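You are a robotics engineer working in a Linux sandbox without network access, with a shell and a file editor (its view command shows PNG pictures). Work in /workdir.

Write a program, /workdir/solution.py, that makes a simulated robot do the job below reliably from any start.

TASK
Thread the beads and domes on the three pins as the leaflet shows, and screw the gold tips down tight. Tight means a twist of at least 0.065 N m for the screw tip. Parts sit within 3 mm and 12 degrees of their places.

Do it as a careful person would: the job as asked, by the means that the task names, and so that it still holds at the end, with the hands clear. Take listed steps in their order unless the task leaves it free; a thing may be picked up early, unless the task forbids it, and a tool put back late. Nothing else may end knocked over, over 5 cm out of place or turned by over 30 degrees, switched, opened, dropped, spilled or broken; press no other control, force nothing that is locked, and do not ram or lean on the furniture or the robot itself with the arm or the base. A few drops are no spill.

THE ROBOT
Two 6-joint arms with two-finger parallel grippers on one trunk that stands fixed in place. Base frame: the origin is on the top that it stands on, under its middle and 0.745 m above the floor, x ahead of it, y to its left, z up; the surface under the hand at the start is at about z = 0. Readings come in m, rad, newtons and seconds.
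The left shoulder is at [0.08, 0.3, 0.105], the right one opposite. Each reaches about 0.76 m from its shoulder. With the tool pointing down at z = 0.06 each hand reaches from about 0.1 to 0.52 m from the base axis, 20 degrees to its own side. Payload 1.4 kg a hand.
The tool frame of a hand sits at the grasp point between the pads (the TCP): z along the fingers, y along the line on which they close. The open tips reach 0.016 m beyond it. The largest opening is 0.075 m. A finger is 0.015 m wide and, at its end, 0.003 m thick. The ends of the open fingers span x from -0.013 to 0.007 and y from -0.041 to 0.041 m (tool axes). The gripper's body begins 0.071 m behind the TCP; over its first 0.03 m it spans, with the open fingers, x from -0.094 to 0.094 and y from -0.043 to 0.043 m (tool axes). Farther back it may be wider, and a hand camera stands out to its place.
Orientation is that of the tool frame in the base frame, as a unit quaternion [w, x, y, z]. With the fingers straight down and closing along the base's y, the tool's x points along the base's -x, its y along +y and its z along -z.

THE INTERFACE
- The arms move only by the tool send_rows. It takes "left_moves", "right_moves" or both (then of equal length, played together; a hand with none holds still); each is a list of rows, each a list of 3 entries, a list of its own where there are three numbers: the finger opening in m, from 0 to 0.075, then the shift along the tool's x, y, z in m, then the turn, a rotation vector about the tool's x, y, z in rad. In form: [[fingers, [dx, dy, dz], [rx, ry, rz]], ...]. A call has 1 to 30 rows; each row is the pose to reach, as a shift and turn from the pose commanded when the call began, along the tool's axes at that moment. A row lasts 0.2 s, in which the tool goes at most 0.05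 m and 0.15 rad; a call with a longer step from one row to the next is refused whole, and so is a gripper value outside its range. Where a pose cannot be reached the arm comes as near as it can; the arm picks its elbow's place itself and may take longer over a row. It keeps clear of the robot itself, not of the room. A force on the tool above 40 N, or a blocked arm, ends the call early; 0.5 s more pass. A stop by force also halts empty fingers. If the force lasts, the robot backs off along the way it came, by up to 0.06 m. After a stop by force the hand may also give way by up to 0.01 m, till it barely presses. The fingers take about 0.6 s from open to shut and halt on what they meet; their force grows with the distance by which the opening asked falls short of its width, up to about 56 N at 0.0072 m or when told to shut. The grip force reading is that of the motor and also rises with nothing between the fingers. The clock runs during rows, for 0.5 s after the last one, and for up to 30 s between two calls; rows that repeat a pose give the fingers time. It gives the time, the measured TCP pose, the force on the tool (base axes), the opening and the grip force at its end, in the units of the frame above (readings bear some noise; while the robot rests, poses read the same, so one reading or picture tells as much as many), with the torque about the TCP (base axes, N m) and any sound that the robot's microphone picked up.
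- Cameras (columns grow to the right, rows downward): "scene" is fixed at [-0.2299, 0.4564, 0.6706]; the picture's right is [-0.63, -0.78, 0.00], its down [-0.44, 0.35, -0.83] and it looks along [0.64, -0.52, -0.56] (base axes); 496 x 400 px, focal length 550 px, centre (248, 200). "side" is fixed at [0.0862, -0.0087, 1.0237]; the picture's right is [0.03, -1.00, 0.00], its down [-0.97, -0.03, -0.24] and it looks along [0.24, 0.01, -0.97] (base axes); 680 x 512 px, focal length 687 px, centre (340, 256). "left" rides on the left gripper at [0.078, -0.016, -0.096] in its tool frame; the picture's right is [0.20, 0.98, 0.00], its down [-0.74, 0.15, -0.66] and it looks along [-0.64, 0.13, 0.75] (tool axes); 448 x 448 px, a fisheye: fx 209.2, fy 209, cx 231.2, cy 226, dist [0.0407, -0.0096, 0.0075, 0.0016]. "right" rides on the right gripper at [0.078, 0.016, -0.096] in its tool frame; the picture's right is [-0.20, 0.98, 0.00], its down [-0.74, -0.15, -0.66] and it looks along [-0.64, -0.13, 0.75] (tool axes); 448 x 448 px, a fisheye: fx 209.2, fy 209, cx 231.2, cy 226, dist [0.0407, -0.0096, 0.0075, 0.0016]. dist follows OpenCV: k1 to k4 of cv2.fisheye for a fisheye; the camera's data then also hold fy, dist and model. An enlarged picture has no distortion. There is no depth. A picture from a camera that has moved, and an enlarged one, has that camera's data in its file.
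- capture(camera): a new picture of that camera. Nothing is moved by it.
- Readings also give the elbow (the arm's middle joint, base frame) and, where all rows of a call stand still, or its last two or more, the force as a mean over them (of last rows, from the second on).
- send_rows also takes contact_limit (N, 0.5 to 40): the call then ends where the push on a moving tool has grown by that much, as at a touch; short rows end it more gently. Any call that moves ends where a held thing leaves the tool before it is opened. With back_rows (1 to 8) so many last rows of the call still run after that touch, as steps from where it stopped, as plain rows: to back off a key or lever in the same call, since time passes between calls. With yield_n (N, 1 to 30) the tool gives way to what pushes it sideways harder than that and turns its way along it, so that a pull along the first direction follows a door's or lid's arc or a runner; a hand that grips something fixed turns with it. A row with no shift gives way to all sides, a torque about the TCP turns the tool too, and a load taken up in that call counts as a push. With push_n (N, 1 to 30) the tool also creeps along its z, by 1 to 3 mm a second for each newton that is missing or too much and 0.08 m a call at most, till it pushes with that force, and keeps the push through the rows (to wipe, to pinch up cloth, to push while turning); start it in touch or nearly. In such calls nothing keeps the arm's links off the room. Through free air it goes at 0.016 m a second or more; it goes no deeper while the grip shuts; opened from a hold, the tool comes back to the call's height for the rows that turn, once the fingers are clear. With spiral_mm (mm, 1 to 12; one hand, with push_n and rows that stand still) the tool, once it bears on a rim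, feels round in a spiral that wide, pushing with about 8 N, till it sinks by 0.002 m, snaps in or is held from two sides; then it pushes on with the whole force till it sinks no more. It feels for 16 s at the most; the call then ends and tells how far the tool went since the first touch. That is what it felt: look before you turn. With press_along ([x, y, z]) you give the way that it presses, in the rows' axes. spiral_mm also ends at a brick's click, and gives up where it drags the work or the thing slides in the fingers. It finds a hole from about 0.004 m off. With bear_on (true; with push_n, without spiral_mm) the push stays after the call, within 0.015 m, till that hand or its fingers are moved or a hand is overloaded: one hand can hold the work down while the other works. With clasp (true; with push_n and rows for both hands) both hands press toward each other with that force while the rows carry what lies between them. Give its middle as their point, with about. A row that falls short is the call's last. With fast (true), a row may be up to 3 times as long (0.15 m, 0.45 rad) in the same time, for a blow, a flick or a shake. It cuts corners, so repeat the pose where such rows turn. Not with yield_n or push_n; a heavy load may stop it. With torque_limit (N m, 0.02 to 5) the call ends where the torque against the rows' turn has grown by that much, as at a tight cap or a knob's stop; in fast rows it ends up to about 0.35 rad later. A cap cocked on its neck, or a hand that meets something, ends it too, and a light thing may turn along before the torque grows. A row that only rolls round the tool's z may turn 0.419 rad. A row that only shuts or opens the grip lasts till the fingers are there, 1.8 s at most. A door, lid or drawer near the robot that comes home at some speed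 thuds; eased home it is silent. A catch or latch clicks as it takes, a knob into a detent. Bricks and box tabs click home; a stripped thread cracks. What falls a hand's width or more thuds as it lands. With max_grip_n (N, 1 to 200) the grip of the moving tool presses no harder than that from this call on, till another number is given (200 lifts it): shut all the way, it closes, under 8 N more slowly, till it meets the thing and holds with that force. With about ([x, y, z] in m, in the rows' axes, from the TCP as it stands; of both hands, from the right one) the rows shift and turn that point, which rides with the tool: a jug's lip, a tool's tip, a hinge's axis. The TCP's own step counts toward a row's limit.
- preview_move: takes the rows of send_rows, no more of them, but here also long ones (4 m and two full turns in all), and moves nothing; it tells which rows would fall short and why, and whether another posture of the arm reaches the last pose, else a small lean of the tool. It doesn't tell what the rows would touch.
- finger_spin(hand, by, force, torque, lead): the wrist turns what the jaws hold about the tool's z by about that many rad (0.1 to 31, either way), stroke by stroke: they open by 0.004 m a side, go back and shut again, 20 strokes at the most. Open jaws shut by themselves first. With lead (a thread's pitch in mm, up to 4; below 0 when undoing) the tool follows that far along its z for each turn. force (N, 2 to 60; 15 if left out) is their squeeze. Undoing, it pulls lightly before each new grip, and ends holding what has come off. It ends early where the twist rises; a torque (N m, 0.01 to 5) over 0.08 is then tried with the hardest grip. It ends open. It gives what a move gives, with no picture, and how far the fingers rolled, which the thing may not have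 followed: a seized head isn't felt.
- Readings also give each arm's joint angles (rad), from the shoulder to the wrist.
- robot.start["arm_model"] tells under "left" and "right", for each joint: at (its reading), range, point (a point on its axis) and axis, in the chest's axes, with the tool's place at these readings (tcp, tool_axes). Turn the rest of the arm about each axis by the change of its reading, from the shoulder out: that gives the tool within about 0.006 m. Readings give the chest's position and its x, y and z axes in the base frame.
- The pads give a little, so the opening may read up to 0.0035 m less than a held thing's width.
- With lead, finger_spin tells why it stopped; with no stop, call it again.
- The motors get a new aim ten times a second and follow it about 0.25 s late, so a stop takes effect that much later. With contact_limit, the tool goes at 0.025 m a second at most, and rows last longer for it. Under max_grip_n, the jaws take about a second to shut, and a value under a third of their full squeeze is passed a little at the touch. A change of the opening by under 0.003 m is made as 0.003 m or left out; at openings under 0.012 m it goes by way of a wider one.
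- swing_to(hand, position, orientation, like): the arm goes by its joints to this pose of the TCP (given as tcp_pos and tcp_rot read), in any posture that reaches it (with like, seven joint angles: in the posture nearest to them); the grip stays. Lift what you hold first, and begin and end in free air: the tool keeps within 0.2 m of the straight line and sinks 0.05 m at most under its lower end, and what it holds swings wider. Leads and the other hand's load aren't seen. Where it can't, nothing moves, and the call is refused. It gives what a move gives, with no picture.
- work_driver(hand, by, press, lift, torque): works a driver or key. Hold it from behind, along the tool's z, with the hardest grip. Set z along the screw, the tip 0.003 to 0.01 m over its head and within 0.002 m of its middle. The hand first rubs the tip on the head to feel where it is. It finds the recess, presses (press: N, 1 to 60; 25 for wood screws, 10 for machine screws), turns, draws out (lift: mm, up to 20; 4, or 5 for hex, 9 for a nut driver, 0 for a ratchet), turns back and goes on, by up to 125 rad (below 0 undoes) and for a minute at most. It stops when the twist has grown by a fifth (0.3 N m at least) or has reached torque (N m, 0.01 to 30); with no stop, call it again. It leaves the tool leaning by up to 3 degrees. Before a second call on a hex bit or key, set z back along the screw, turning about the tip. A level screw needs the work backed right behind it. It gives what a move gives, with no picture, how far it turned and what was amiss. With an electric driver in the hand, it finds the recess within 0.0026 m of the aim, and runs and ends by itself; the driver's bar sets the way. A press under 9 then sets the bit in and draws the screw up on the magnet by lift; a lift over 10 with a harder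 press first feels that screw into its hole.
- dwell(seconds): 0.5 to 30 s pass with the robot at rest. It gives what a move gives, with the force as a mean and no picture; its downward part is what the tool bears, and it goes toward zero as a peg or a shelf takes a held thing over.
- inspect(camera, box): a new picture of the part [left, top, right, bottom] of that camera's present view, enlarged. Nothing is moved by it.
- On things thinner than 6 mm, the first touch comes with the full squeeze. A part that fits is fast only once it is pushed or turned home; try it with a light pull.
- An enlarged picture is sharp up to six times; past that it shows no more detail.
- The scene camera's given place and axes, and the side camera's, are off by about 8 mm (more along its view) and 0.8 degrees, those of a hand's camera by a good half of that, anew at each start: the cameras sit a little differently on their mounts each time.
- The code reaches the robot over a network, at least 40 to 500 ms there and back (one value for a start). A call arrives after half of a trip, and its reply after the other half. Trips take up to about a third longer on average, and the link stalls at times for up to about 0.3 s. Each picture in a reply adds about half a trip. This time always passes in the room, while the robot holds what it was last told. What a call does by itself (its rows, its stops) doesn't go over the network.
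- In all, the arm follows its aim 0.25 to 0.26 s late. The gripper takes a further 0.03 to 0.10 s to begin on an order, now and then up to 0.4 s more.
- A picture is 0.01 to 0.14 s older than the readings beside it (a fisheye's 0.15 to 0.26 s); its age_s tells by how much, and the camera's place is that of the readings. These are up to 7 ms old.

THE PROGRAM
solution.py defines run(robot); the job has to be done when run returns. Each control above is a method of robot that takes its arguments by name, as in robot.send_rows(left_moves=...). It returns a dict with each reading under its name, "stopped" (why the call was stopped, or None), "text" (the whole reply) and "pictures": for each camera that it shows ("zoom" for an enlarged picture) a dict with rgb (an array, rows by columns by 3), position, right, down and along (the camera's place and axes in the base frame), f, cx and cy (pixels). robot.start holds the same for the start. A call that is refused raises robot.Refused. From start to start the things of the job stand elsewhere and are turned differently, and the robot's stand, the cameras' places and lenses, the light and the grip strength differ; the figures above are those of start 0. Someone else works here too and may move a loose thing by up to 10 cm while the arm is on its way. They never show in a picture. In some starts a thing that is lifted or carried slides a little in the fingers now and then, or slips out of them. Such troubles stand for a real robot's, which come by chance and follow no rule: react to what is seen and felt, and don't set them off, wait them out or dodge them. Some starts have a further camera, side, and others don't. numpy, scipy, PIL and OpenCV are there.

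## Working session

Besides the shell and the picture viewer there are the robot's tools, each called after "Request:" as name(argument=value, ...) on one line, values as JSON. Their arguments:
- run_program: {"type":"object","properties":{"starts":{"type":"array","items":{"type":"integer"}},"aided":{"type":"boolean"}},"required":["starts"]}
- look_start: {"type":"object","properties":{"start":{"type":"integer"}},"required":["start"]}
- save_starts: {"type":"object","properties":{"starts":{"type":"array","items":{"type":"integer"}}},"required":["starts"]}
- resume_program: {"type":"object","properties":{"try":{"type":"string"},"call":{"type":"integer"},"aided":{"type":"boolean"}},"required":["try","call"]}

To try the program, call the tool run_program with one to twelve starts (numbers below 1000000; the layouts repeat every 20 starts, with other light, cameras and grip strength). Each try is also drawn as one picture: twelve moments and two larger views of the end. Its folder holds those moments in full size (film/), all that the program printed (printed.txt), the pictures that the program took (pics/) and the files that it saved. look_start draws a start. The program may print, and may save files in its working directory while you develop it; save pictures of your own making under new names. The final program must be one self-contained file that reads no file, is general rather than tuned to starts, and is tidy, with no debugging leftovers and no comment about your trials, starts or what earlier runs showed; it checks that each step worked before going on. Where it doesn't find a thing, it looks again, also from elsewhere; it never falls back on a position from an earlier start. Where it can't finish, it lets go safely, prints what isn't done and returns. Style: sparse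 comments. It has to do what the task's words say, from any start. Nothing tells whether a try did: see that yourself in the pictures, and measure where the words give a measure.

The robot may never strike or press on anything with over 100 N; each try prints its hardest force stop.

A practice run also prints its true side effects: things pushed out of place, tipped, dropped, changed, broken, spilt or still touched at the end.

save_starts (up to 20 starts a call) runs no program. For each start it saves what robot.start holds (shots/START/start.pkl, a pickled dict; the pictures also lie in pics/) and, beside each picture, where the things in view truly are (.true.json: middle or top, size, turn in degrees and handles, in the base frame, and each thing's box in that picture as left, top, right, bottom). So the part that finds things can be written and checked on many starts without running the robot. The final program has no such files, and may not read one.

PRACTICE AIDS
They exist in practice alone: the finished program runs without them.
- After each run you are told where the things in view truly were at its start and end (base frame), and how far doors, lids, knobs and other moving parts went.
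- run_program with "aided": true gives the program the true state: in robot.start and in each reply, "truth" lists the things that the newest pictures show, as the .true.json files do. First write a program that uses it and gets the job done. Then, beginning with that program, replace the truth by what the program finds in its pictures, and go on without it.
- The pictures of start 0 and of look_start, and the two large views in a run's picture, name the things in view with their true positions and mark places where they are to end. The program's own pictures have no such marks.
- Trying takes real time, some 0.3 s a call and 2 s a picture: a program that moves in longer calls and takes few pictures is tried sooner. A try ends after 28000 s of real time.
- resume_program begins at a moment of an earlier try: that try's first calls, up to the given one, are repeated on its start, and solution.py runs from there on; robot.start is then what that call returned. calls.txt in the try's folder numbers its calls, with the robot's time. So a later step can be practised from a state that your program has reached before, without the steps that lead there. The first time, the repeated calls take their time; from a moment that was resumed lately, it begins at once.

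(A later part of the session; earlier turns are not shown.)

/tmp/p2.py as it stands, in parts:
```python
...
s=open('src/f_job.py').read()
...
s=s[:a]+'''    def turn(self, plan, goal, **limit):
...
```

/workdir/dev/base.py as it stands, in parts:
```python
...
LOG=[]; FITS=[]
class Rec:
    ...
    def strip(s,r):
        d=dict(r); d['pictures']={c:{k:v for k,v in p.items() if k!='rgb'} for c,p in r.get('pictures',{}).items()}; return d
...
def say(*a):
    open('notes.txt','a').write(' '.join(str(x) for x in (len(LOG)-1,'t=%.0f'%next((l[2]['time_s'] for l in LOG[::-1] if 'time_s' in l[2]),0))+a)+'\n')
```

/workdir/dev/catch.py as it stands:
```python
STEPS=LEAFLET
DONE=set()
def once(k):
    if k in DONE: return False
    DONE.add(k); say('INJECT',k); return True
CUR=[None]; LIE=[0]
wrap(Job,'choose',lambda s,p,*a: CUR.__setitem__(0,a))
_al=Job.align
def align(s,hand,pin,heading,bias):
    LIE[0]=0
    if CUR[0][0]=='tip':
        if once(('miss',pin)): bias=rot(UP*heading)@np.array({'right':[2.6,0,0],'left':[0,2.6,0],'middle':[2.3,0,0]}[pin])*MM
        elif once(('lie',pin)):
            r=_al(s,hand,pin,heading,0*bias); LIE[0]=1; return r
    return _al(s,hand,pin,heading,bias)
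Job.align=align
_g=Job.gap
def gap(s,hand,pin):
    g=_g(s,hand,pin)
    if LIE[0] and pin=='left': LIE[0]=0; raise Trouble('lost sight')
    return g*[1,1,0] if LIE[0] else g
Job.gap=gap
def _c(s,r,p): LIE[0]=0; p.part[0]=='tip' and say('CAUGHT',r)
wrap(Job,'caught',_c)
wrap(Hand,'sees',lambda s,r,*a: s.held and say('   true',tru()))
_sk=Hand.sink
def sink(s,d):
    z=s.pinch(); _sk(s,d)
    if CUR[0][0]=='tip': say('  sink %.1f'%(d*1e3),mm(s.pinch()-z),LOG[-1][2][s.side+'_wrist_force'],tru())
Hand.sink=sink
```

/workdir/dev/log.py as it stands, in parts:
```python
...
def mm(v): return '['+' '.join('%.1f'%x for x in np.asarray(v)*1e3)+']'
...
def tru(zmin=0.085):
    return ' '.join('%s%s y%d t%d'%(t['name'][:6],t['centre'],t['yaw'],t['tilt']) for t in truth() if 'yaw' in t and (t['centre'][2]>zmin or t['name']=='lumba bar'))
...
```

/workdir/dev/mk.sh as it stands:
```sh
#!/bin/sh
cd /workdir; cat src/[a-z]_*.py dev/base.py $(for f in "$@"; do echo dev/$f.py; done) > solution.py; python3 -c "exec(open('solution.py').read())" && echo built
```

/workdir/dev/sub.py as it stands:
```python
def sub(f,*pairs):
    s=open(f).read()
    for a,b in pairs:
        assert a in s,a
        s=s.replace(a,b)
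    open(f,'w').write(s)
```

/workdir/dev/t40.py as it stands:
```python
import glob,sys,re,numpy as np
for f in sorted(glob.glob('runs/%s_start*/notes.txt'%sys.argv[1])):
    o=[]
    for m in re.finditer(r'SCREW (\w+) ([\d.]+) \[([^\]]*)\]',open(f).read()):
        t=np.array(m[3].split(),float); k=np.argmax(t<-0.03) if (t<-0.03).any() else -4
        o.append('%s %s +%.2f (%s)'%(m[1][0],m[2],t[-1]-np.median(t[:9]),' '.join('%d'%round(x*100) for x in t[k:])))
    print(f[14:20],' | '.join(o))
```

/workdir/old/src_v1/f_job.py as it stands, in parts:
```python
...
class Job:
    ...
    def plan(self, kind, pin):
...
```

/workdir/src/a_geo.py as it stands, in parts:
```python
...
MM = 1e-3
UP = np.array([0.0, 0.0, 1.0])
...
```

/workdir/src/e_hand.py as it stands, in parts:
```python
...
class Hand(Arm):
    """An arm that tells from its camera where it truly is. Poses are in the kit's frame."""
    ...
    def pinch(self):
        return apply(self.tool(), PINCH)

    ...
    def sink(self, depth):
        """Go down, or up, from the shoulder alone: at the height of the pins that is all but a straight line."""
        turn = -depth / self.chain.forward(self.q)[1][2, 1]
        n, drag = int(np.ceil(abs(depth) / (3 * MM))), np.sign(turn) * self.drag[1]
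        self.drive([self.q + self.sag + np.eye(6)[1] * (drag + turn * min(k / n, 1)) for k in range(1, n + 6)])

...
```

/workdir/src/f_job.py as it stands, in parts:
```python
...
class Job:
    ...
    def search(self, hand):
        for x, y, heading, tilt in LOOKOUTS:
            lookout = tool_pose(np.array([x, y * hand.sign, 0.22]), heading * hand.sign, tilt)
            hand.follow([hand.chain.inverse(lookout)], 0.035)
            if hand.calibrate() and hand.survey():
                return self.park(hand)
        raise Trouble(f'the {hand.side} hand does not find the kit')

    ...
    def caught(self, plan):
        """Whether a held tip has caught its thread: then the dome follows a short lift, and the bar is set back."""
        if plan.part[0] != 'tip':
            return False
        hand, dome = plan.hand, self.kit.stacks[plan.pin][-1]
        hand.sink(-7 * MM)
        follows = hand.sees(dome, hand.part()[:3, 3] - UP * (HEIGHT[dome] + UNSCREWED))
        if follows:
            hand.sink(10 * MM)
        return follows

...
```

```bash
cd /workdir; for r in runs/028_*; do echo == $r; awk '/PLAN/{p=($4=="tip")} p' $r/notes.txt | grep -E "PLAN|INJECT|CAUGHT|sink -|sink 10.0|sees (green|pink)|TROUBLE|SCREW|gap .* -[0-9.]+\] lean" | sed -E 's/ lean.*//; s/(small|silk|large|spacer)[^]]*\] y-?[0-9]+ t[0-9]+//g' | cut -c1-150; done | head -130; python3 dev/t40.py 028
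```

```text
== runs/028_start136
168 t=260 PLAN tip right right [-50.0 -205.0 19.0] tilt 0.30 slid 0.1
182 t=283 INJECT ('miss', 'right')
198 t=306   gap [3.0 -0.6 -0.3]
200 t=309   gap [3.3 -0.5 -0.1]
201 t=312   sink -7.0 [0.2 0.1 5.2] [1.6, 2.1, -1.2] screw [0.309, -0.058, 0.109] y-46 t0 lumba [0.301, -0.014, 0.076] y-84 t0
202 t=312   sees green False 0.30/37 [-1.0 -1.0 -1.2]
202 t=312 CAUGHT False
204 t=315 INJECT ('lie', 'right')
208 t=321   gap [0.1 0.1 -4.8]
210 t=324   gap [0.2 -0.0 -4.8]
211 t=327   sink -7.0 [0.1 0.0 2.6] [1.9, 1.5, -2.2] screw [0.305, -0.06, 0.102] y-45 t0 lumba [0.301, -0.015, 0.077] y-84 t0
212 t=327   sees green True 0.85/102 [0.4 -0.2 -0.0]
213 t=330   sink 10.0 [0.1 0.1 -2.8] [-4.1, -4.3, 2.4] screw [0.306, -0.059, 0.101] y-45 t0 lumba [0.301, -0.015, 0.076] y-84 t0
213 t=330 CAUGHT True
292 t=598 SCREW right 38.8 [ 0.07  0.1   0.05  0.07  0.08  0.06  0.07  0.05  0.06  0.07  0.07  0.07  0.07  0.12 -0.16  0.18]
296 t=602 PLAN tip left right [80.0 -185.0 19.0] tilt 0.30 slid -0.2
307 t=624 INJECT ('miss', 'left')
328 t=652   sink -7.0 [0.3 0.1 1.4] [0.4, 0.9, -1.4] screw [0.295, 0.032, 0.105] y-48 t0 screw [0.305, -0.06, 0.098] y-70 t0 lumba [0.301, -0.015, 0.0
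329 t=652   sees green False 0.25/32 [1.0 -0.4 0.5]
329 t=652 CAUGHT False
331 t=655 INJECT ('lie', 'left')
343 t=672   gap [0.1 0.5 -4.3]
343 t=672 TROUBLE lost sight
344 t=674   sink -7.0 [-0.0 0.2 1.3] [1.1, 0.3, -2.2] screw [0.296, 0.031, 0.101] y-48 t1 screw [0.305, -0.059, 0.099] y-70 t1 lumba [0.301, -0.015, 0
345 t=674   sees green True 0.87/110 [0.5 -0.1 0.1]
346 t=678   sink 10.0 [-0.2 -0.2 -1.5] [-3.5, -5.5, 2.3] screw [0.296, 0.031, 0.101] y-48 t1 screw [0.305, -0.059, 0.099] y-70 t1 lumba [0.301, -0.014
346 t=678 CAUGHT True
435 t=971 SCREW left 38.8 [ 0.1   0.05  0.05  0.05  0.05  0.1   0.06  0.07  0.07  0.08  0.06  0.03  0.04 -0.15  0.16]
631 t=1275 PLAN tip middle right [80.0 -230.0 19.0] tilt 0.30 slid -0.1
642 t=1294 INJECT ('miss', 'middle')
661 t=1321   gap [2.1 -0.0 -0.3]
664 t=1324   gap [1.9 -0.3 -1.2]
665 t=1329   sink -7.0 [0.0 -0.4 3.2] [2.3, 2.2, 0.1]    screw [0.297, 0.03, 0.098] y-68 t0 screw [0.303, -0.014, 0.148] y-45 t1 screw [0.305, -0.059,
666 t=1329   sees pink False 0.38/56 [-0.3 0.4 0.1]
666 t=1329 CAUGHT False
668 t=1332 INJECT ('lie', 'middle')
677 t=1345   gap [0.0 -0.1 -4.4]
679 t=1348   gap [0.1 -0.2 -4.6]
680 t=1351   sink -7.0 [0.2 -0.1 1.3] [4.2, 3.4, 0.1]    screw [0.297, 0.031, 0.098] y-68 t0 screw [0.301, -0.014, 0.142] y-45 t0 screw [0.306, -0.059
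681 t=1351   sees pink True 0.93/136 [0.3 0.6 0.1]
682 t=1354   sink 10.0 [0.1 0.1 -1.1] [-3.9, -6.1, 0.7]    screw [0.297, 0.031, 0.098] y-68 t0 screw [0.301, -0.014, 0.142] y-45 t0 screw [0.306, -0.0
682 t=1354 CAUGHT True
768 t=1629 SCREW middle 39.2 [ 0.09  0.02  0.04  0.07  0.03  0.08  0.05  0.07  0.09  0.07  0.06  0.09  0.04  0.05  0.12 -0.14  0.21]
== runs/028_start140
190 t=223 PLAN tip right right [-50.0 -205.0 19.0] tilt 0.30 slid 0.1
203 t=239 INJECT ('miss', 'right')
212 t=250   sink -7.0 [0.1 -0.0 8.1] [3.7, 2.5, 0.0] screw [0.363, -0.066, 0.112] y-63 t1 lumba [0.356, -0.023, 0.076] y-86 t0
213 t=250   sees green False 0.08/10 [0.1 0.5 0.3]
213 t=250 CAUGHT False
215 t=252 INJECT ('lie', 'right')
241 t=279   gap [-0.2 -0.4 -4.2]
243 t=282   gap [0.1 -0.3 -4.4]
244 t=284   sink -7.0 [-0.3 -0.2 5.5] [3.0, 3.7, 0.2] screw [0.359, -0.068, 0.105] y-63 t0 lumba [0.356, -0.023, 0.08] y-86 t0
245 t=284   sees green True 0.92/112 [0.0 0.4 0.2]
246 t=287   sink 10.0 [-0.1 -0.1 -5.7] [-5.0, -3.5, 1.8] screw [0.359, -0.068, 0.101] y-63 t0 lumba [0.356, -0.023, 0.076] y-86 t0
246 t=287 CAUGHT True
331 t=530 SCREW right 38.8 [ 0.05  0.08  0.05  0.04  0.08  0.05  0.09  0.05  0.07  0.07  0.08  0.04  0.09  0.12 -0.2   0.24]
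335 t=534 PLAN tip left right [80.0 -185.0 19.0] tilt 0.30 slid 0.5
351 t=555 INJECT ('miss', 'left')
362 t=566   gap [0.4 3.1 -0.1]
365 t=570   sink -7.0 [0.1 0.1 4.2] [2.8, 2.9, -1.8] screw [0.351, 0.023, 0.108] y-55 t2 screw [0.359, -0.068, 0.098] y-89 t0 lumba [0.356, -0.023, 0.
366 t=570   sees green False 0.23/28 [0.3 -0.5 -0.1]
366 t=570 CAUGHT False
368 t=572 INJECT ('lie', 'left')
380 t=585   gap [-0.3 0.1 -4.4]
380 t=585 TROUBLE lost sight
381 t=588   sink -7.0 [0.0 0.0 2.7] [3.1, 3.9, -1.2] screw [0.353, 0.021, 0.102] y-56 t0 screw [0.359, -0.069, 0.099] y-89 t0 lumba [0.356, -0.024, 0.
382 t=588   sees green True 0.93/112 [0.3 0.2 0.1]
383 t=590   sink 10.0 [-0.0 -0.0 -3.0] [-2.1, -1.3, 3.1] screw [0.353, 0.021, 0.101] y-56 t0 screw [0.359, -0.069, 0.098] y-89 t0 lumba [0.356, -0.024
383 t=590 CAUGHT True
476 t=854 SCREW left 38.8 [ 0.06  0.1   0.04  0.05  0.09  0.03  0.08  0.09  0.08  0.09  0.06  0.09  0.05 -0.15  0.23]
675 t=1093 PLAN tip middle right [80.0 -230.0 19.0] tilt 0.30 slid 0.7
689 t=1112 INJECT ('miss', 'middle')
699 t=1124   sink -7.0 [-0.4 -0.3 6.6] [3.6, 3.9, 1.4]    screw [0.353, 0.022, 0.098] y-82 t0 screw [0.357, -0.021, 0.152] y-60 t3 screw [0.359, -0.06
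700 t=1124   sees pink False 0.27/41 [-0.6 -0.7 -0.9]
700 t=1124 CAUGHT False
702 t=1126 INJECT ('lie', 'middle')
709 t=1134   gap [-0.0 0.3 -4.6]
711 t=1136   gap [-0.0 0.2 -4.6]
712 t=1138   sink -7.0 [-0.4 -0.3 4.6] [5.2, 5.3, 1.1]    screw [0.352, 0.022, 0.101] y-82 t0 screw [0.355, -0.023, 0.145] y-60 t0 screw [0.359, -0.06
713 t=1138   sees pink True 0.90/131 [0.7 0.0 0.0]
714 t=1141   sink 10.0 [0.1 0.1 -4.9] [-5.2, -5.4, -0.2]    screw [0.352, 0.022, 0.098] y-81 t0 screw [0.356, -0.023, 0.142] y-60 t0 screw [0.359, -0.
714 t=1141 CAUGHT True
800 t=1388 SCREW middle 39.2 [ 0.06  0.05  0.07  0.08  0.07  0.06  0.07  0.03  0.05  0.07  0.05  0.07  0.04  0.06  0.08 -0.14  0.21]
== runs/028_start657939
195 t=237 PLAN tip right right [-50.0 -205.0 19.0] tilt 0.30 slid 0.1
206 t=253 INJECT ('miss', 'right')
213 t=264   sink -7.0 [0.1 -0.0 5.0] [1.8, 2.3, -1.1] screw [0.345, -0.019, 0.11] y-65 t1 lumba [0.338, 0.024, 0.076] y-84 t0
214 t=264   sees green False 0.24/28 [-1.0 -1.1 -1.4]
214 t=264 CAUGHT False
216 t=266 INJECT ('lie', 'right')
225 t=276   gap [-0.1 0.2 -4.5]
227 t=278   gap [-0.0 0.3 -4.5]
228 t=280   sink -7.0 [-0.0 -0.0 3.2] [2.0, 3.5, -0.4] screw [0.343, -0.021, 0.103] y-65 t0 lumba [0.338, 0.024, 0.078] y-84 t0
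229 t=280   sees green True 0.84/93 [0.1 -0.2 -0.1]
230 t=283   sink 10.0 [0.0 0.0 -3.3] [-2.9, -1.4, 4.7] screw [0.343, -0.021, 0.101] y-65 t0 lumba [0.338, 0.024, 0.076] y-84 t0
230 t=283 CAUGHT True
309 t=527 SCREW right 38.7 [ 0.05  0.07  0.05  0.06  0.05  0.05  0.04  0.06  0.05  0.07  0.06  0.05  0.06  0.12 -0.15  0.17]
313 t=530 PLAN tip left right [80.0 -185.0 19.0] tilt 0.30 slid -0.4
326 t=548 INJECT ('miss', 'left')
332 t=555   gap [0.1 3.1 -0.3]
334 t=557   gap [0.3 3.0 -0.5]
335 t=560   sink -7.0 [-0.1 0.1 1.2] [1.0, 2.3, -1.5] screw [0.332, 0.07, 0.106] y-53 t3 screw [0.343, -0.021, 0.098] y-91 t0 lumba [0.338, 0.024, 0.0
336 t=560   sees green False 0.37/41 [1.5 -0.6 0.7]
336 t=560 CAUGHT False
338 t=562 INJECT ('lie', 'left')
351 t=577   gap [0.6 0.2 -5.0]
351 t=577 TROUBLE lost sight
352 t=580   sink -7.0 [-0.1 0.1 0.8] [2.2, 3.8, -1.8] screw [0.334, 0.068, 0.101] y-53 t0 screw [0.343, -0.021, 0.098] y-91 t0 lumba [0.338, 0.024, 0.
353 t=580   sees green True 0.76/87 [0.2 -0.4 -0.1]
354 t=582   sink 10.0 [0.2 0.2 -0.9] [-1.2, -0.4, 4.5] screw [0.334, 0.069, 0.101] y-53 t0 screw [0.343, -0.021, 0.098] y-91 t0 lumba [0.338, 0.024, 0
354 t=582 CAUGHT True
473 t=888 SCREW left 38.7 [ 0.06  0.04  0.04  0.04  0.11  0.04  0.08  0.09  0.06  0.05  0.06  0.08  0.08  0.05  0.04  0.02  0.04  0.06 -0.16  0.18]
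632 t=1096 PLAN tip middle right [80.0 -230.0 19.0] tilt 0.38 slid -0.4
643 t=1112 INJECT ('miss', 'middle')
658 t=1132   sink -7.0 [-0.5 -0.5 6.0] [3.5, 3.3, 1.2]    screw [0.334, 0.068, 0.098] y-84 t0 screw [0.34, 0.026, 0.152] y-51 t2 screw [0.343, -0.021,
659 t=1132   sees pink False 0.26/39 [-0.6 -0.8 -1.1]
659 t=1132 CAUGHT False
661 t=1134 INJECT ('lie', 'middle')
667 t=1141   gap [0.5 -0.1 -0.7]
669 t=1143   gap [0.4 -0.4 -4.4]
670 t=1146   sink -7.0 [-0.4 -0.3 0.6] [3.1, 3.8, -0.7]    screw [0.335, 0.069, 0.098] y-84 t0 screw [0.339, 0.025, 0.142] y-52 t0 screw [0.343, -0.02
671 t=1146   sees pink True 0.84/121 [0.0 0.8 -0.2]
672 t=1148   sink 10.0 [0.3 0.2 -0.7] [-2.2, -1.9, 2.9]    screw [0.335, 0.069, 0.098] y-84 t0 screw [0.339, 0.025, 0.142] y-52 t0 screw [0.343, -0.02
672 t=1148 CAUGHT True
786 t=1436 SCREW middle 39.0 [ 0.06  0.05  0.04  0.08  0.02  0.06  0.08  0.06  0.08  0.08  0.06  0.05  0.06  0.07  0.08  0.07  0.08  0.04  0.07  0.06 
== runs/028_start859277
155 t=174 PLAN tip right left [-50.0 -205.0 19.0] tilt 0.30 slid 0.1
173 t=195 INJECT ('miss', 'right')
136/no r 38.8 +0.11 (-16 18) | l 38.8 +0.10 (-15 16) | m 39.2 +0.14 (-14 21)
140/no r 38.8 +0.19 (-20 24) | l 38.8 +0.15 (-15 23) | m 39.2 +0.15 (-14 21)
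657939 r 38.7 +0.12 (-15 17) | l 38.7 +0.12 (-16 18) | m 39.0 +0.21 (-19 27)
859277 r 38.8 +0.19 (-20 26) | l 38.8 +0.21 (-17 28) | m 39.1 +0.17 (-14 24)
```

```bash
cd /workdir; grep -E "CAUGHT|INJECT" runs/028_start859277/notes.txt | tr '\n' ';'; python3 - <<'E'
exec(open('dev/sub.py').read())
sub('src/f_job.py',
('''        hand, dome = plan.hand, self.kit.stacks[plan.pin][-1]
        hand.sink(-7 * MM)
''','''        hand, dome, clear = plan.hand, self.kit.stacks[plan.pin][-1], plan.hand.pinch()[2] + 4 * MM
        for _ in range(4):
            if hand.pinch()[2] < clear:
                hand.sink(hand.pinch()[2] - clear - 2 * MM)
'''))
E
dev/mk.sh log catch
```

```text
173 t=195 INJECT ('miss', 'right');183 t=206 CAUGHT False;185 t=208 INJECT ('lie', 'right');194 t=220 CAUGHT True;301 t=499 INJECT ('miss', 'left');316 t=516 CAUGHT False;318 t=518 INJECT ('lie', 'left');333 t=535 CAUGHT True;588 t=988 INJECT ('miss', 'middle');599 t=1000 CAUGHT False;601 t=1002 INJECT ('lie', 'middle');610 t=1014 CAUGHT True;built
```

Request:
run_program(starts=[657939,136,148], aided=true)

```text
start 657939: the program ran to its end; ended at 1473 s after 806 calls; force stops 0; side effects: none; picture: runs/029_start657939/film.png
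truly, at the start (base frame, m): spacer bead middle [0.277, 0.134, 0.023], turned -84.0 degrees; silk bead middle [0.337, 0.14, 0.028], turned -84.0 degrees; small dome middle [0.406, 0.157, 0.027], turned -84.0 degrees; spacer bead middle [0.273, 0.178, 0.023], turned -84.0 degrees; silk bead middle [0.332, 0.184, 0.028], turned -84.0 degrees; small dome middle [0.43, -0.092, 0.027], turned -84.0 degrees; spacer bead middle [0.268, 0.223, 0.023], turned -84.0 degrees; silk bead middle [0.364, -0.134, 0.028], turned -84.0 degrees; pearl bead middle [0.369, -0.179, 0.026], turned -84.0 degrees; silk bead middle [0.36, -0.089, 0.028], turned -84.0 degrees; spacer bead middle [0.3, -0.095, 0.023], turned -84.0 degrees; large dome middle [0.399, 0.221, 0.028], turned -84.0 degrees; screw tip middle [0.436, -0.152, 0.03], turned -84.0 degrees; screw tip middle [0.441, -0.197, 0.03], turned -84.0 degrees; screw tip middle [0.309, -0.185, 0.03], turned -84.0 degrees; orange t-shirt middle [0.318, 0.464, 0.032], its own corners (two of the hem, then the upper outer ends) [[0.239, 0.451, 0.001], [0.311, 0.467, 0.001], [0.376, 0.37, 0.001], [0.256, 0.535, 0.001]], the middle of its top edge [0.403, 0.449, 0.005], 20% lying open
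truly, at the end (base frame, m): spacer bead middle [0.335, 0.069, 0.05], turned -72.0 degrees; silk bead middle [0.335, 0.069, 0.063], turned -63.0 degrees; small dome middle [0.334, 0.069, 0.079], turned -29.0 degrees; spacer bead middle [0.338, 0.024, 0.05], turned -102.0 degrees; silk bead middle [0.339, 0.024, 0.093], turned -103.0 degrees; small dome middle [0.343, -0.021, 0.079], turned -42.0 degrees; spacer bead middle [0.339, 0.024, 0.105], turned -126.0 degrees; silk bead middle [0.339, 0.024, 0.063], turned -70.0 degrees; pearl bead middle [0.338, 0.024, 0.078], turned -56.0 degrees; silk bead middle [0.343, -0.021, 0.063], turned -68.0 degrees; spacer bead middle [0.343, -0.021, 0.05], turned -72.0 degrees; large dome middle [0.339, 0.024, 0.119], turned 35.0 degrees; screw tip middle [0.334, 0.069, 0.098], turned -83.0 degrees; screw tip middle [0.338, 0.024, 0.139], turned -107.0 degrees; screw tip middle [0.343, -0.021, 0.098], turned -90.0 degrees; orange t-shirt middle [0.318, 0.464, 0.032], its own corners (two of the hem, then the upper outer ends) [[0.239, 0.451, 0.001], [0.311, 0.467, 0.001], [0.376, 0.37, 0.001], [0.256, 0.535, 0.001]], the middle of its top edge [0.403, 0.449, 0.005], 20% lying open

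start 136: the program ran to its end; ended at 1594 s after 729 calls; force stops 0; side effects: none; picture: runs/029_start136/film.png
truly, at the start (base frame, m): spacer bead middle [0.24, 0.095, 0.023], turned -84.0 degrees; silk bead middle [0.299, 0.101, 0.028], turned -84.0 degrees; small dome middle [0.368, 0.118, 0.027], turned -84.0 degrees; spacer bead middle [0.235, 0.14, 0.023], turned -84.0 degrees; silk bead middle [0.295, 0.146, 0.028], turned -84.0 degrees; small dome middle [0.393, -0.131, 0.027], turned -84.0 degrees; spacer bead middle [0.231, 0.184, 0.023], turned -84.0 degrees; silk bead middle [0.327, -0.173, 0.028], turned -84.0 degrees; pearl bead middle [0.331, -0.218, 0.026], turned -84.0 degrees; silk bead middle [0.322, -0.128, 0.028], turned -84.0 degrees; spacer bead middle [0.262, -0.134, 0.023], turned -84.0 degrees; large dome middle [0.362, 0.182, 0.028], turned -84.0 degrees; screw tip middle [0.399, -0.191, 0.03], turned -84.0 degrees; screw tip middle [0.403, -0.236, 0.03], turned -84.0 degrees; screw tip middle [0.271, -0.224, 0.03], turned -84.0 degrees; orange t-shirt middle [0.28, 0.425, 0.032], its own corners (two of the hem, then the upper outer ends) [[0.202, 0.412, 0.001], [0.273, 0.428, 0.001], [0.339, 0.332, 0.001], [0.218, 0.496, 0.001]], the middle of its top edge [0.366, 0.411, 0.005], 20% lying open
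truly, at the end (base frame, m): spacer bead middle [0.296, 0.03, 0.05], turned -1.0 degrees; silk bead middle [0.296, 0.03, 0.063], turned 70.0 degrees; small dome middle [0.296, 0.03, 0.079], turned -127.0 degrees; spacer bead middle [0.301, -0.015, 0.05], turned -96.0 degrees; silk bead middle [0.301, -0.015, 0.093], turned -92.0 degrees; small dome middle [0.305, -0.06, 0.079], turned -60.0 degrees; spacer bead middle [0.301, -0.015, 0.105], turned -123.0 degrees; silk bead middle [0.301, -0.015, 0.063], turned -77.0 degrees; pearl bead middle [0.301, -0.015, 0.078], turned -68.0 degrees; silk bead middle [0.305, -0.06, 0.063], turned -68.0 degrees; spacer bead middle [0.305, -0.06, 0.05], turned -76.0 degrees; large dome middle [0.301, -0.015, 0.119], turned 141.0 degrees; screw tip middle [0.297, 0.03, 0.098], turned -67.0 degrees; screw tip middle [0.301, -0.015, 0.139], turned -91.0 degrees; screw tip middle [0.305, -0.06, 0.098], turned -69.0 degrees; orange t-shirt middle [0.28, 0.425, 0.032], its own corners (two of the hem, then the upper outer ends) [[0.202, 0.412, 0.001], [0.273, 0.428, 0.001], [0.339, 0.332, 0.001], [0.218, 0.496, 0.001]], the middle of its top edge [0.366, 0.411, 0.005], 20% lying open

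start 148: the program ran to its end; ended at 1412 s after 770 calls; force stops 0; side effects: none; picture: runs/029_start148/film.png
truly, at the start (base frame, m): spacer bead middle [0.191, 0.069, 0.023], turned -90.0 degrees; silk bead middle [0.251, 0.069, 0.028], turned -90.0 degrees; small dome middle [0.321, 0.079, 0.027], turned -90.0 degrees; spacer bead middle [0.191, 0.114, 0.023], turned -90.0 degrees; silk bead middle [0.251, 0.114, 0.028], turned -90.0 degrees; small dome middle [0.321, -0.171, 0.027], turned -90.0 degrees; spacer bead middle [0.19, 0.159, 0.023], turned -90.0 degrees; silk bead middle [0.251, -0.206, 0.028], turned -90.0 degrees; pearl bead middle [0.252, -0.251, 0.026], turned -90.0 degrees; silk bead middle [0.251, -0.161, 0.028], turned -90.0 degrees; spacer bead middle [0.191, -0.161, 0.023], turned -90.0 degrees; large dome middle [0.32, 0.144, 0.028], turned -90.0 degrees; screw tip middle [0.322, -0.231, 0.03], turned -90.0 degrees; screw tip middle [0.322, -0.276, 0.03], turned -90.0 degrees; screw tip middle [0.192, -0.251, 0.03], turned -90.0 degrees; orange t-shirt middle [0.263, 0.394, 0.032], its own corners (two of the hem, then the upper outer ends) [[0.184, 0.389, 0.001], [0.256, 0.397, 0.001], [0.312, 0.295, 0.001], [0.208, 0.47, 0.001]], the middle of its top edge [0.347, 0.371, 0.005], 20% lying open
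truly, at the end (base frame, m): spacer bead middle [0.242, -0.001, 0.05], turned -23.0 degrees; silk bead middle [0.242, -0.001, 0.063], turned 49.0 degrees; small dome middle [0.242, -0.001, 0.079], turned -173.0 degrees; spacer bead middle [0.241, -0.046, 0.05], turned -111.0 degrees; silk bead middle [0.241, -0.046, 0.093], turned -106.0 degrees; small dome middle [0.241, -0.091, 0.079], turned -71.0 degrees; spacer bead middle [0.241, -0.046, 0.105], turned -149.0 degrees; silk bead middle [0.241, -0.046, 0.063], turned -70.0 degrees; pearl bead middle [0.241, -0.046, 0.078], turned -11.0 degrees; silk bead middle [0.241, -0.091, 0.063], turned -77.0 degrees; spacer bead middle [0.241, -0.091, 0.05], turned -47.0 degrees; large dome middle [0.241, -0.046, 0.119], turned -122.0 degrees; screw tip middle [0.241, -0.091, 0.098], turned -74.0 degrees; screw tip middle [0.241, -0.046, 0.139], turned -95.0 degrees; screw tip middle [0.241, -0.001, 0.098], turned -17.0 degrees; orange t-shirt middle [0.263, 0.394, 0.032], its own corners (two of the hem, then the upper outer ends) [[0.184, 0.389, 0.001], [0.256, 0.397, 0.001], [0.312, 0.295, 0.001], [0.208, 0.47, 0.001]], the middle of its top edge [0.347, 0.371, 0.005], 20% lying open
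```

```bash
cd /workdir; python3 - <<'E'
import glob,re
for f in sorted(glob.glob('runs/029_*/notes.txt')):
    print(f); acc=[]
    for l in open(f):
        if 'INJECT' in l: acc=[l.split('INJECT')[1].strip()]
        elif ' sink -' in l or (' sink 10.0' in l and any('sees' in a for a in acc)):
            m=re.search(r'lumba \[.*?, .*?, (.*?)\] y\S+ t(\d+)',l); acc.append('%s>%s bar%s'%(l.split()[3],re.search(r'\[(.*?)\]',l)[1].split()[2],m and m.groups()))
        elif 'sees green' in l or 'sees pink' in l: acc.append(' '.join(l.split()[2:6]))
        elif 'CAUGHT' in l: print(' ',*acc,l.split()[-1]); acc=[]
        elif 'TROUBLE' in l: print('   ',l.strip())
E
python3 dev/t40.py 029
```

```text
runs/029_start136/notes.txt
  ('miss', 'right') -6.0>4.3 bar('0.076', '0') sees green False 0.26/33 False
  ('lie', 'right') -6.0>3.7 bar('0.078', '1') -2.3>0.0 bar('0.078', '1') -2.3>0.0 bar('0.078', '1') -2.3>0.1 bar('0.078', '1') sees green True 0.91/112 10.0>-3.5 bar('0.076', '0') True
  ('miss', 'left') -6.0>3.5 bar('0.076', '0') -2.5>0.0 bar('0.076', '0') -2.5>0.0 bar('0.076', '0') -2.5>0.1 bar('0.076', '0') sees green False 0.40/51 False
    342 t=676 TROUBLE lost sight
  ('lie', 'left') -6.0>1.5 bar('0.077', '1') -4.5>0.0 bar('0.077', '1') -4.5>0.0 bar('0.077', '1') -4.5>0.0 bar('0.077', '1') sees green True 0.85/108 10.0>-1.7 bar('0.077', '1') True
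  ('miss', 'middle') -6.0>6.6 bar('0.076', '0') sees pink False 0.24/37 False
  ('lie', 'middle') -6.0>1.6 bar('0.076', '0') -4.4>-0.1 bar('0.077', '0') -4.5>0.0 bar('0.077', '0') -4.5>0.1 bar('0.077', '0') sees pink True 0.88/134 10.0>-1.9 bar('0.076', '0') True
runs/029_start148/notes.txt
  ('miss', 'right') -6.0>5.2 bar('0.076', '0') sees green False 0.24/30 False
  ('lie', 'right') -6.0>4.8 bar('0.08', '0') sees green True 0.91/111 10.0>-4.7 bar('0.076', '0') True
  ('miss', 'left') -6.0>1.8 bar('0.076', '0') -4.2>0.0 bar('0.076', '0') -4.2>-0.0 bar('0.076', '0') -4.2>0.0 bar('0.076', '0') sees green False 0.38/44 False
    351 t=581 TROUBLE lost sight
  ('lie', 'left') -6.0>1.0 bar('0.076', '1') -5.0>0.1 bar('0.076', '1') -4.9>-0.1 bar('0.076', '1') -5.0>0.1 bar('0.076', '1') sees green True 0.86/100 10.0>-1.5 bar('0.076', '0') True
  ('miss', 'middle') -6.0>5.9 bar('0.076', '0') sees pink False 0.38/58 False
  ('lie', 'middle') -6.0>4.7 bar('0.079', '0') sees pink True 0.86/125 10.0>-4.4 bar('0.076', '0') True
runs/029_start657939/notes.txt
  ('miss', 'right') -6.0>4.8 bar('0.076', '0') sees green False 0.33/41 False
  ('lie', 'right') -6.0>4.0 bar('0.079', '0') -2.0>0.0 bar('0.079', '0') -2.0>0.0 bar('0.079', '0') -2.0>0.0 bar('0.079', '0') sees green True 0.86/101 10.0>-3.8 bar('0.076', '1') True
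  ('miss', 'left') -6.0>4.5 bar('0.076', '0') sees green False 0.29/34 False
    344 t=572 TROUBLE lost sight
  ('lie', 'left') -6.0>1.1 bar('0.076', '0') -4.9>-0.0 bar('0.076', '0') -4.9>0.0 bar('0.076', '0') -4.9>-0.0 bar('0.076', '0') sees green True 0.74/87 10.0>-1.3 bar('0.076', '0') True
  ('miss', 'middle') -6.0>1.2 bar('0.076', '0') -4.8>-0.0 bar('0.076', '0') -4.8>0.0 bar('0.076', '0') -4.8>0.0 bar('0.076', '0') sees pink False 0.39/57 False
  ('lie', 'middle') -6.0>0.9 bar('0.076', '0') -5.1>-0.0 bar('0.076', '0') -5.1>0.0 bar('0.076', '0') -5.1>0.0 bar('0.076', '0') sees pink True 0.88/125 10.0>-0.9 bar('0.076', '0') True
136/no r 38.8 +0.11 (-12 17) | l 38.8 +0.10 (-17 15) | m 39.2 +0.16 (-15 21)
148/no r 39.0 +0.13 (-11 21) | l 38.9 +0.13 (-15 19) | m 40.7 +0.11 (-17 14 -11 17)
657939 r 38.7 +0.10 (-19 15) | l 38.7 +0.14 (-16 22) | m 39.0 +0.17 (-17 24)
```

```bash
cd /workdir; python3 - <<'E'
exec(open('dev/sub.py').read())
sub('src/f_job.py',
('''        hand, dome, clear = plan.hand, self.kit.stacks[plan.pin][-1], plan.hand.pinch()[2] + 4 * MM
        for _ in range(4):
            if hand.pinch()[2] < clear:
                hand.sink(hand.pinch()[2] - clear - 2 * MM)
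''','''        hand, dome = plan.hand, self.kit.stacks[plan.pin][-1]
        hand.shift(UP * 5.5 * MM, 3 * MM)
'''))
E
cp old/src_v4/e_hand.py src/e_hand.py
cat >> dev/catch.py <<'E'
_sh=Hand.shift
def shift(s,by,tol):
    z,n=s.pinch(),len(LOG); _sh(s,by,tol)
    if tol>2*MM: say('  sink -%d'%(len(LOG)-n),mm(s.pinch()-z),tru(),[l[2][s.side+'_tcp_pos'][2] for l in LOG[n:]])
Hand.shift=shift
E
dev/mk.sh log catch
```

```text
built
```

Request:
run_program(starts=[657939,136,148,137], aided=true)

```text
start 657939: the program ran to its end; ended at 1431 s after 789 calls; force stops 0; side effects: none; picture: runs/030_start657939/film.png
truly, at the start (base frame, m): spacer bead middle [0.277, 0.134, 0.023], turned -84.0 degrees; silk bead middle [0.337, 0.14, 0.028], turned -84.0 degrees; small dome middle [0.406, 0.157, 0.027], turned -84.0 degrees; spacer bead middle [0.273, 0.178, 0.023], turned -84.0 degrees; silk bead middle [0.332, 0.184, 0.028], turned -84.0 degrees; small dome middle [0.43, -0.092, 0.027], turned -84.0 degrees; spacer bead middle [0.268, 0.223, 0.023], turned -84.0 degrees; silk bead middle [0.364, -0.134, 0.028], turned -84.0 degrees; pearl bead middle [0.369, -0.179, 0.026], turned -84.0 degrees; silk bead middle [0.36, -0.089, 0.028], turned -84.0 degrees; spacer bead middle [0.3, -0.095, 0.023], turned -84.0 degrees; large dome middle [0.399, 0.221, 0.028], turned -84.0 degrees; screw tip middle [0.436, -0.152, 0.03], turned -84.0 degrees; screw tip middle [0.441, -0.197, 0.03], turned -84.0 degrees; screw tip middle [0.309, -0.185, 0.03], turned -84.0 degrees; orange t-shirt middle [0.318, 0.464, 0.032], its own corners (two of the hem, then the upper outer ends) [[0.239, 0.451, 0.001], [0.311, 0.467, 0.001], [0.376, 0.37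, 0.001], [0.256, 0.535, 0.001]], the middle of its top edge [0.403, 0.449, 0.005], 20% lying open
truly, at the end (base frame, m): spacer bead middle [0.335, 0.069, 0.05], turned 59.0 degrees; silk bead middle [0.335, 0.069, 0.063], turned 132.0 degrees; small dome middle [0.335, 0.068, 0.079], turned -17.0 degrees; spacer bead middle [0.338, 0.024, 0.05], turned -100.0 degrees; silk bead middle [0.338, 0.024, 0.093], turned -103.0 degrees; small dome middle [0.343, -0.021, 0.079], turned 33.0 degrees; spacer bead middle [0.339, 0.024, 0.105], turned -133.0 degrees; silk bead middle [0.338, 0.024, 0.063], turned -79.0 degrees; pearl bead middle [0.338, 0.024, 0.078], turned -57.0 degrees; silk bead middle [0.343, -0.021, 0.063], turned -34.0 degrees; spacer bead middle [0.343, -0.021, 0.05], turned -61.0 degrees; large dome middle [0.339, 0.024, 0.119], turned 80.0 degrees; screw tip middle [0.334, 0.069, 0.098], turned -83.0 degrees; screw tip middle [0.338, 0.024, 0.139], turned -106.0 degrees; screw tip middle [0.343, -0.021, 0.098], turned -90.0 degrees; orange t-shirt middle [0.318, 0.464, 0.032], its own corners (two of the hem, then the upper outer ends) [[0.239, 0.451, 0.001], [0.311, 0.467, 0.001], [0.376, 0.37, 0.001], [0.256, 0.535, 0.001]], the middle of its top edge [0.403, 0.449, 0.005], 20% lying open

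start 136: the program ran to its end; ended at 1609 s after 748 calls; force stops 0; side effects: none; picture: runs/030_start136/film.png
truly, at the start (base frame, m): spacer bead middle [0.24, 0.095, 0.023], turned -84.0 degrees; silk bead middle [0.299, 0.101, 0.028], turned -84.0 degrees; small dome middle [0.368, 0.118, 0.027], turned -84.0 degrees; spacer bead middle [0.235, 0.14, 0.023], turned -84.0 degrees; silk bead middle [0.295, 0.146, 0.028], turned -84.0 degrees; small dome middle [0.393, -0.131, 0.027], turned -84.0 degrees; spacer bead middle [0.231, 0.184, 0.023], turned -84.0 degrees; silk bead middle [0.327, -0.173, 0.028], turned -84.0 degrees; pearl bead middle [0.331, -0.218, 0.026], turned -84.0 degrees; silk bead middle [0.322, -0.128, 0.028], turned -84.0 degrees; spacer bead middle [0.262, -0.134, 0.023], turned -84.0 degrees; large dome middle [0.362, 0.182, 0.028], turned -84.0 degrees; screw tip middle [0.399, -0.191, 0.03], turned -84.0 degrees; screw tip middle [0.403, -0.236, 0.03], turned -84.0 degrees; screw tip middle [0.271, -0.224, 0.03], turned -84.0 degrees; orange t-shirt middle [0.28, 0.425, 0.032], its own corners (two of the hem, then the upper outer ends) [[0.202, 0.412, 0.001], [0.273, 0.428, 0.001], [0.339, 0.332, 0.001], [0.218, 0.496, 0.001]], the middle of its top edge [0.366, 0.411, 0.005], 20% lying open
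truly, at the end (base frame, m): spacer bead middle [0.297, 0.031, 0.05], turned 111.0 degrees; silk bead middle [0.297, 0.031, 0.063], turned -143.0 degrees; small dome middle [0.297, 0.031, 0.079], turned 156.0 degrees; spacer bead middle [0.301, -0.015, 0.05], turned -101.0 degrees; silk bead middle [0.301, -0.015, 0.093], turned -103.0 degrees; small dome middle [0.305, -0.06, 0.079], turned 3.0 degrees; spacer bead middle [0.301, -0.015, 0.105], turned -120.0 degrees; silk bead middle [0.301, -0.014, 0.063], turned -90.0 degrees; pearl bead middle [0.301, -0.015, 0.078], turned -42.0 degrees; silk bead middle [0.305, -0.06, 0.063], turned -48.0 degrees; spacer bead middle [0.305, -0.06, 0.05], turned -53.0 degrees; large dome middle [0.301, -0.014, 0.119], turned -156.0 degrees; screw tip middle [0.297, 0.03, 0.098], turned -70.0 degrees; screw tip middle [0.301, -0.014, 0.139], turned -90.0 degrees; screw tip middle [0.305, -0.059, 0.098], turned -70.0 degrees; orange t-shirt middle [0.28, 0.425, 0.032], its own corners (two of the hem, then the upper outer ends) [[0.202, 0.412, 0.001], [0.273, 0.428, 0.001], [0.339, 0.332, 0.001], [0.218, 0.496, 0.001]], the middle of its top edge [0.366, 0.411, 0.005], 20% lying open

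start 148: the program ran to its end; ended at 1368 s after 748 calls; force stops 0; side effects: none; picture: runs/030_start148/film.png
truly, at the start (base frame, m): spacer bead middle [0.191, 0.069, 0.023], turned -90.0 degrees; silk bead middle [0.251, 0.069, 0.028], turned -90.0 degrees; small dome middle [0.321, 0.079, 0.027], turned -90.0 degrees; spacer bead middle [0.191, 0.114, 0.023], turned -90.0 degrees; silk bead middle [0.251, 0.114, 0.028], turned -90.0 degrees; small dome middle [0.321, -0.171, 0.027], turned -90.0 degrees; spacer bead middle [0.19, 0.159, 0.023], turned -90.0 degrees; silk bead middle [0.251, -0.206, 0.028], turned -90.0 degrees; pearl bead middle [0.252, -0.251, 0.026], turned -90.0 degrees; silk bead middle [0.251, -0.161, 0.028], turned -90.0 degrees; spacer bead middle [0.191, -0.161, 0.023], turned -90.0 degrees; large dome middle [0.32, 0.144, 0.028], turned -90.0 degrees; screw tip middle [0.322, -0.231, 0.03], turned -90.0 degrees; screw tip middle [0.322, -0.276, 0.03], turned -90.0 degrees; screw tip middle [0.192, -0.251, 0.03], turned -90.0 degrees; orange t-shirt middle [0.263, 0.394, 0.032], its own corners (two of the hem, then the upper outer ends) [[0.184, 0.389, 0.001], [0.256, 0.397, 0.001], [0.312, 0.295, 0.001], [0.208, 0.47, 0.001]], the middle of its top edge [0.347, 0.371, 0.005], 20% lying open
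truly, at the end (base frame, m): spacer bead middle [0.242, -0.001, 0.05], turned 14.0 degrees; silk bead middle [0.242, -0.001, 0.063], turned 62.0 degrees; small dome middle [0.242, -0.001, 0.079], turned -91.0 degrees; spacer bead middle [0.241, -0.046, 0.05], turned -93.0 degrees; silk bead middle [0.241, -0.046, 0.093], turned -107.0 degrees; small dome middle [0.241, -0.091, 0.079], turned -71.0 degrees; spacer bead middle [0.241, -0.046, 0.105], turned -142.0 degrees; silk bead middle [0.241, -0.046, 0.063], turned -26.0 degrees; pearl bead middle [0.241, -0.045, 0.078], turned -5.0 degrees; silk bead middle [0.241, -0.091, 0.063], turned -79.0 degrees; spacer bead middle [0.241, -0.09, 0.05], turned -46.0 degrees; large dome middle [0.241, -0.045, 0.119], turned -120.0 degrees; screw tip middle [0.241, -0.091, 0.098], turned -74.0 degrees; screw tip middle [0.241, -0.046, 0.139], turned -80.0 degrees; screw tip middle [0.241, -0.001, 0.098], turned -15.0 degrees; orange t-shirt middle [0.263, 0.394, 0.032], its own corners (two of the hem, then the upper outer ends) [[0.184, 0.389, 0.001], [0.256, 0.397, 0.001], [0.312, 0.295, 0.001], [0.208, 0.47, 0.001]], the middle of its top edge [0.347, 0.371, 0.005], 20% lying open

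start 137: the program ran to its end; ended at 1265 s after 704 calls; force stops 0; side effects: none; picture: runs/030_start137/film.png
truly, at the start (base frame, m): spacer bead middle [0.278, 0.234, 0.023], turned -85.0 degrees; silk bead middle [0.338, 0.24, 0.028], turned -85.0 degrees; small dome middle [0.407, 0.257, 0.027], turned -85.0 degrees; spacer bead middle [0.274, 0.279, 0.023], turned -85.0 degrees; silk bead middle [0.334, 0.285, 0.028], turned -85.0 degrees; small dome middle [0.43, 0.008, 0.027], turned -85.0 degrees; spacer bead middle [0.27, 0.324, 0.023], turned -85.0 degrees; silk bead middle [0.364, -0.034, 0.028], turned -85.0 degrees; pearl bead middle [0.368, -0.078, 0.026], turned -85.0 degrees; silk bead middle [0.36, 0.011, 0.028], turned -85.0 degrees; spacer bead middle [0.3, 0.005, 0.023], turned -85.0 degrees; large dome middle [0.4, 0.321, 0.028], turned -85.0 degrees; screw tip middle [0.436, -0.052, 0.03], turned -85.0 degrees; screw tip middle [0.44, -0.097, 0.03], turned -85.0 degrees; screw tip middle [0.309, -0.084, 0.03], turned -85.0 degrees; lumba bar middle [0.339, 0.125, 0.076], turned -85.0 degrees
truly, at the end (base frame, m): spacer bead middle [0.335, 0.169, 0.05], turned -106.0 degrees; silk bead middle [0.335, 0.17, 0.063], turned -98.0 degrees; small dome middle [0.335, 0.17, 0.079], turned -106.0 degrees; spacer bead middle [0.339, 0.125, 0.05], turned -119.0 degrees; silk bead middle [0.339, 0.124, 0.093], turned -102.0 degrees; small dome middle [0.343, 0.079, 0.079], turned -77.0 degrees; spacer bead middle [0.339, 0.125, 0.105], turned -161.0 degrees; silk bead middle [0.339, 0.124, 0.063], turned -76.0 degrees; pearl bead middle [0.339, 0.124, 0.078], turned -75.0 degrees; silk bead middle [0.343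, 0.079, 0.063], turned -79.0 degrees; spacer bead middle [0.342, 0.08, 0.05], turned -48.0 degrees; large dome middle [0.339, 0.124, 0.119], turned -111.0 degrees; screw tip middle [0.335, 0.169, 0.098], turned -89.0 degrees; screw tip middle [0.339, 0.125, 0.139], turned -129.0 degrees; screw tip middle [0.343, 0.08, 0.098], turned -96.0 degrees; orange t-shirt middle [0.32, 0.564, 0.032], its own corners (two of the hem, then the upper outer ends) [[0.242, 0.552, 0.001], [0.313, 0.567, 0.001], [0.378, 0.471, 0.001], [0.258, 0.636, 0.001]], the middle of its top edge [0.406, 0.55, 0.005], 20% lying open
```

```bash
cd /workdir; cat > dev/t45.py <<'E'
import glob,re,sys
for f in sorted(glob.glob(f'runs/{sys.argv[1]}_*/notes.txt')):
    print(f); acc=[]
    for l in open(f):
        if 'INJECT' in l: acc=[l.split('INJECT')[1].strip()]
        elif ' sink -' in l or (' sink 10.0' in l and any('sees' in a for a in acc)):
            m=re.search(r'lumba \[.*?, .*?, (.*?)\] y\S+ t(\d+)',l); acc.append('%s>[%s] bar%s'%(l.split()[3],re.search(r'\[(.*?)\]',l)[1],m and m.groups()))
        elif 'sees green' in l or 'sees pink' in l: acc.append(' '.join(l.split()[2:6]))
        elif 'CAUGHT' in l: print(' ',*acc,l.split()[-1]); acc=[]
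        elif 'TROUBLE' in l: print('   ',l.strip())
E
python3 dev/t45.py 030; python3 dev/t40.py 030
```

```text
runs/030_start136/notes.txt
  ('miss', 'right') -1>[0.2 0.1 4.5] bar('0.076', '0') sees green False 0.23/30 False
  ('lie', 'right') -3>[0.3 0.2 5.3] bar('0.08', '0') sees green True 0.86/109 10.0>[-0.2 -0.2 -5.1] bar('0.076', '0') True
  ('miss', 'left') -2>[0.3 0.3 4.5] bar('0.076', '0') sees green False 0.20/26 False
    337 t=664 TROUBLE lost sight
  ('lie', 'left') -2>[0.2 0.2 5.0] bar('0.08', '0') sees green True 0.85/104 10.0>[0.0 0.0 -4.9] bar('0.076', '1') True
  ('miss', 'middle') -2>[-0.6 -0.6 5.9] bar('0.076', '0') sees pink False 0.24/38 False
  ('lie', 'middle') -3>[-0.2 -0.3 4.2] bar('0.079', '0') sees pink True 0.90/135 10.0>[0.6 0.2 -4.0] bar('0.076', '0') True
runs/030_start137/notes.txt
  ('miss', 'right') -2>[0.0 -0.1 5.4] bar('0.076', '0') sees green False 0.26/33 False
  ('lie', 'right') -3>[-0.2 -0.2 4.3] bar('0.079', '0') sees green True 0.81/96 10.0>[-0.0 0.0 -4.2] bar('0.076', '0') True
  ('miss', 'left') -2>[-1.0 0.1 6.0] bar('0.082', '1') sees green True 0.82/95 10.0>[0.1 -0.1 -6.1] bar('0.076', '1') True
  ('miss', 'middle') -1>[-0.4 0.3 5.7] bar('0.076', '0') sees pink False 0.14/20 False
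  ('lie', 'middle') -5>[-1.1 0.8 3.9] bar('0.079', '0') sees pink True 0.90/130 10.0>[0.5 -0.4 -3.9] bar('0.076', '1') True
runs/030_start148/notes.txt
  ('miss', 'right') -1>[0.1 0.1 6.6] bar('0.076', '0') sees green False 0.25/30 False
  ('lie', 'right') -2>[-0.5 -0.2 5.6] bar('0.08', '1') sees green True 0.93/112 10.0>[0.0 0.2 -5.4] bar('0.076', '0') True
  ('miss', 'left') -2>[-0.1 -0.2 5.2] bar('0.076', '0') sees green False 0.35/42 False
    325 t=547 TROUBLE lost sight
  ('lie', 'left') -5>[-0.4 -0.2 4.3] bar('0.079', '1') sees green True 0.77/91 10.0>[-0.0 0.0 -4.3] bar('0.076', '1') True
  ('miss', 'middle') -1>[-0.5 -0.9 6.7] bar('0.076', '0') sees pink False 0.30/43 False
  ('lie', 'middle') -1>[-0.3 -0.4 4.7] bar('0.079', '0') sees pink True 0.79/113 10.0>[0.2 0.2 -4.4] bar('0.076', '0') True
runs/030_start657939/notes.txt
  ('miss', 'right') -2>[0.1 0.1 5.3] bar('0.076', '0') sees green False 0.11/12 False
  ('lie', 'right') -2>[-0.5 -0.5 4.1] bar('0.079', '0') sees green True 0.83/95 10.0>[0.2 0.0 -4.1] bar('0.076', '0') True
  ('miss', 'left') -3>[0.1 0.2 4.9] bar('0.076', '0') sees green False 0.27/31 False
    324 t=548 TROUBLE lost sight
  ('lie', 'left') -3>[-0.4 0.1 4.0] bar('0.079', '1') sees green True 0.64/71 10.0>[-0.1 -0.1 -4.2] bar('0.076', '0') True
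  ('miss', 'middle') -3>[-0.7 -0.6 6.8] bar('0.076', '0') sees pink False 0.15/22 False
  ('lie', 'middle') -2>[-0.7 -0.7 4.2] bar('0.08', '0') sees pink True 0.89/127 10.0>[0.3 0.3 -4.2] bar('0.076', '0') True
136/no r 38.9 +0.11 (-17 17) | l 40.0 +0.14 (-20 15 -18 21) | m 39.2 +0.16 (-11 21)
137/no r 38.8 +0.16 (-14 23) | l 38.8 +0.15 (-16 22) | m 40.3 +0.13 (-11 14 -15 19)
148/no r 39.0 +0.15 (-22 22) | l 39.3 +0.13 (-15 18) | m 39.1 +0.09 (-12 15)
657939 r 38.7 +0.10 (-17 15) | l 38.7 +0.11 (-17 18) | m 39.0 +0.16 (-17 22)
```

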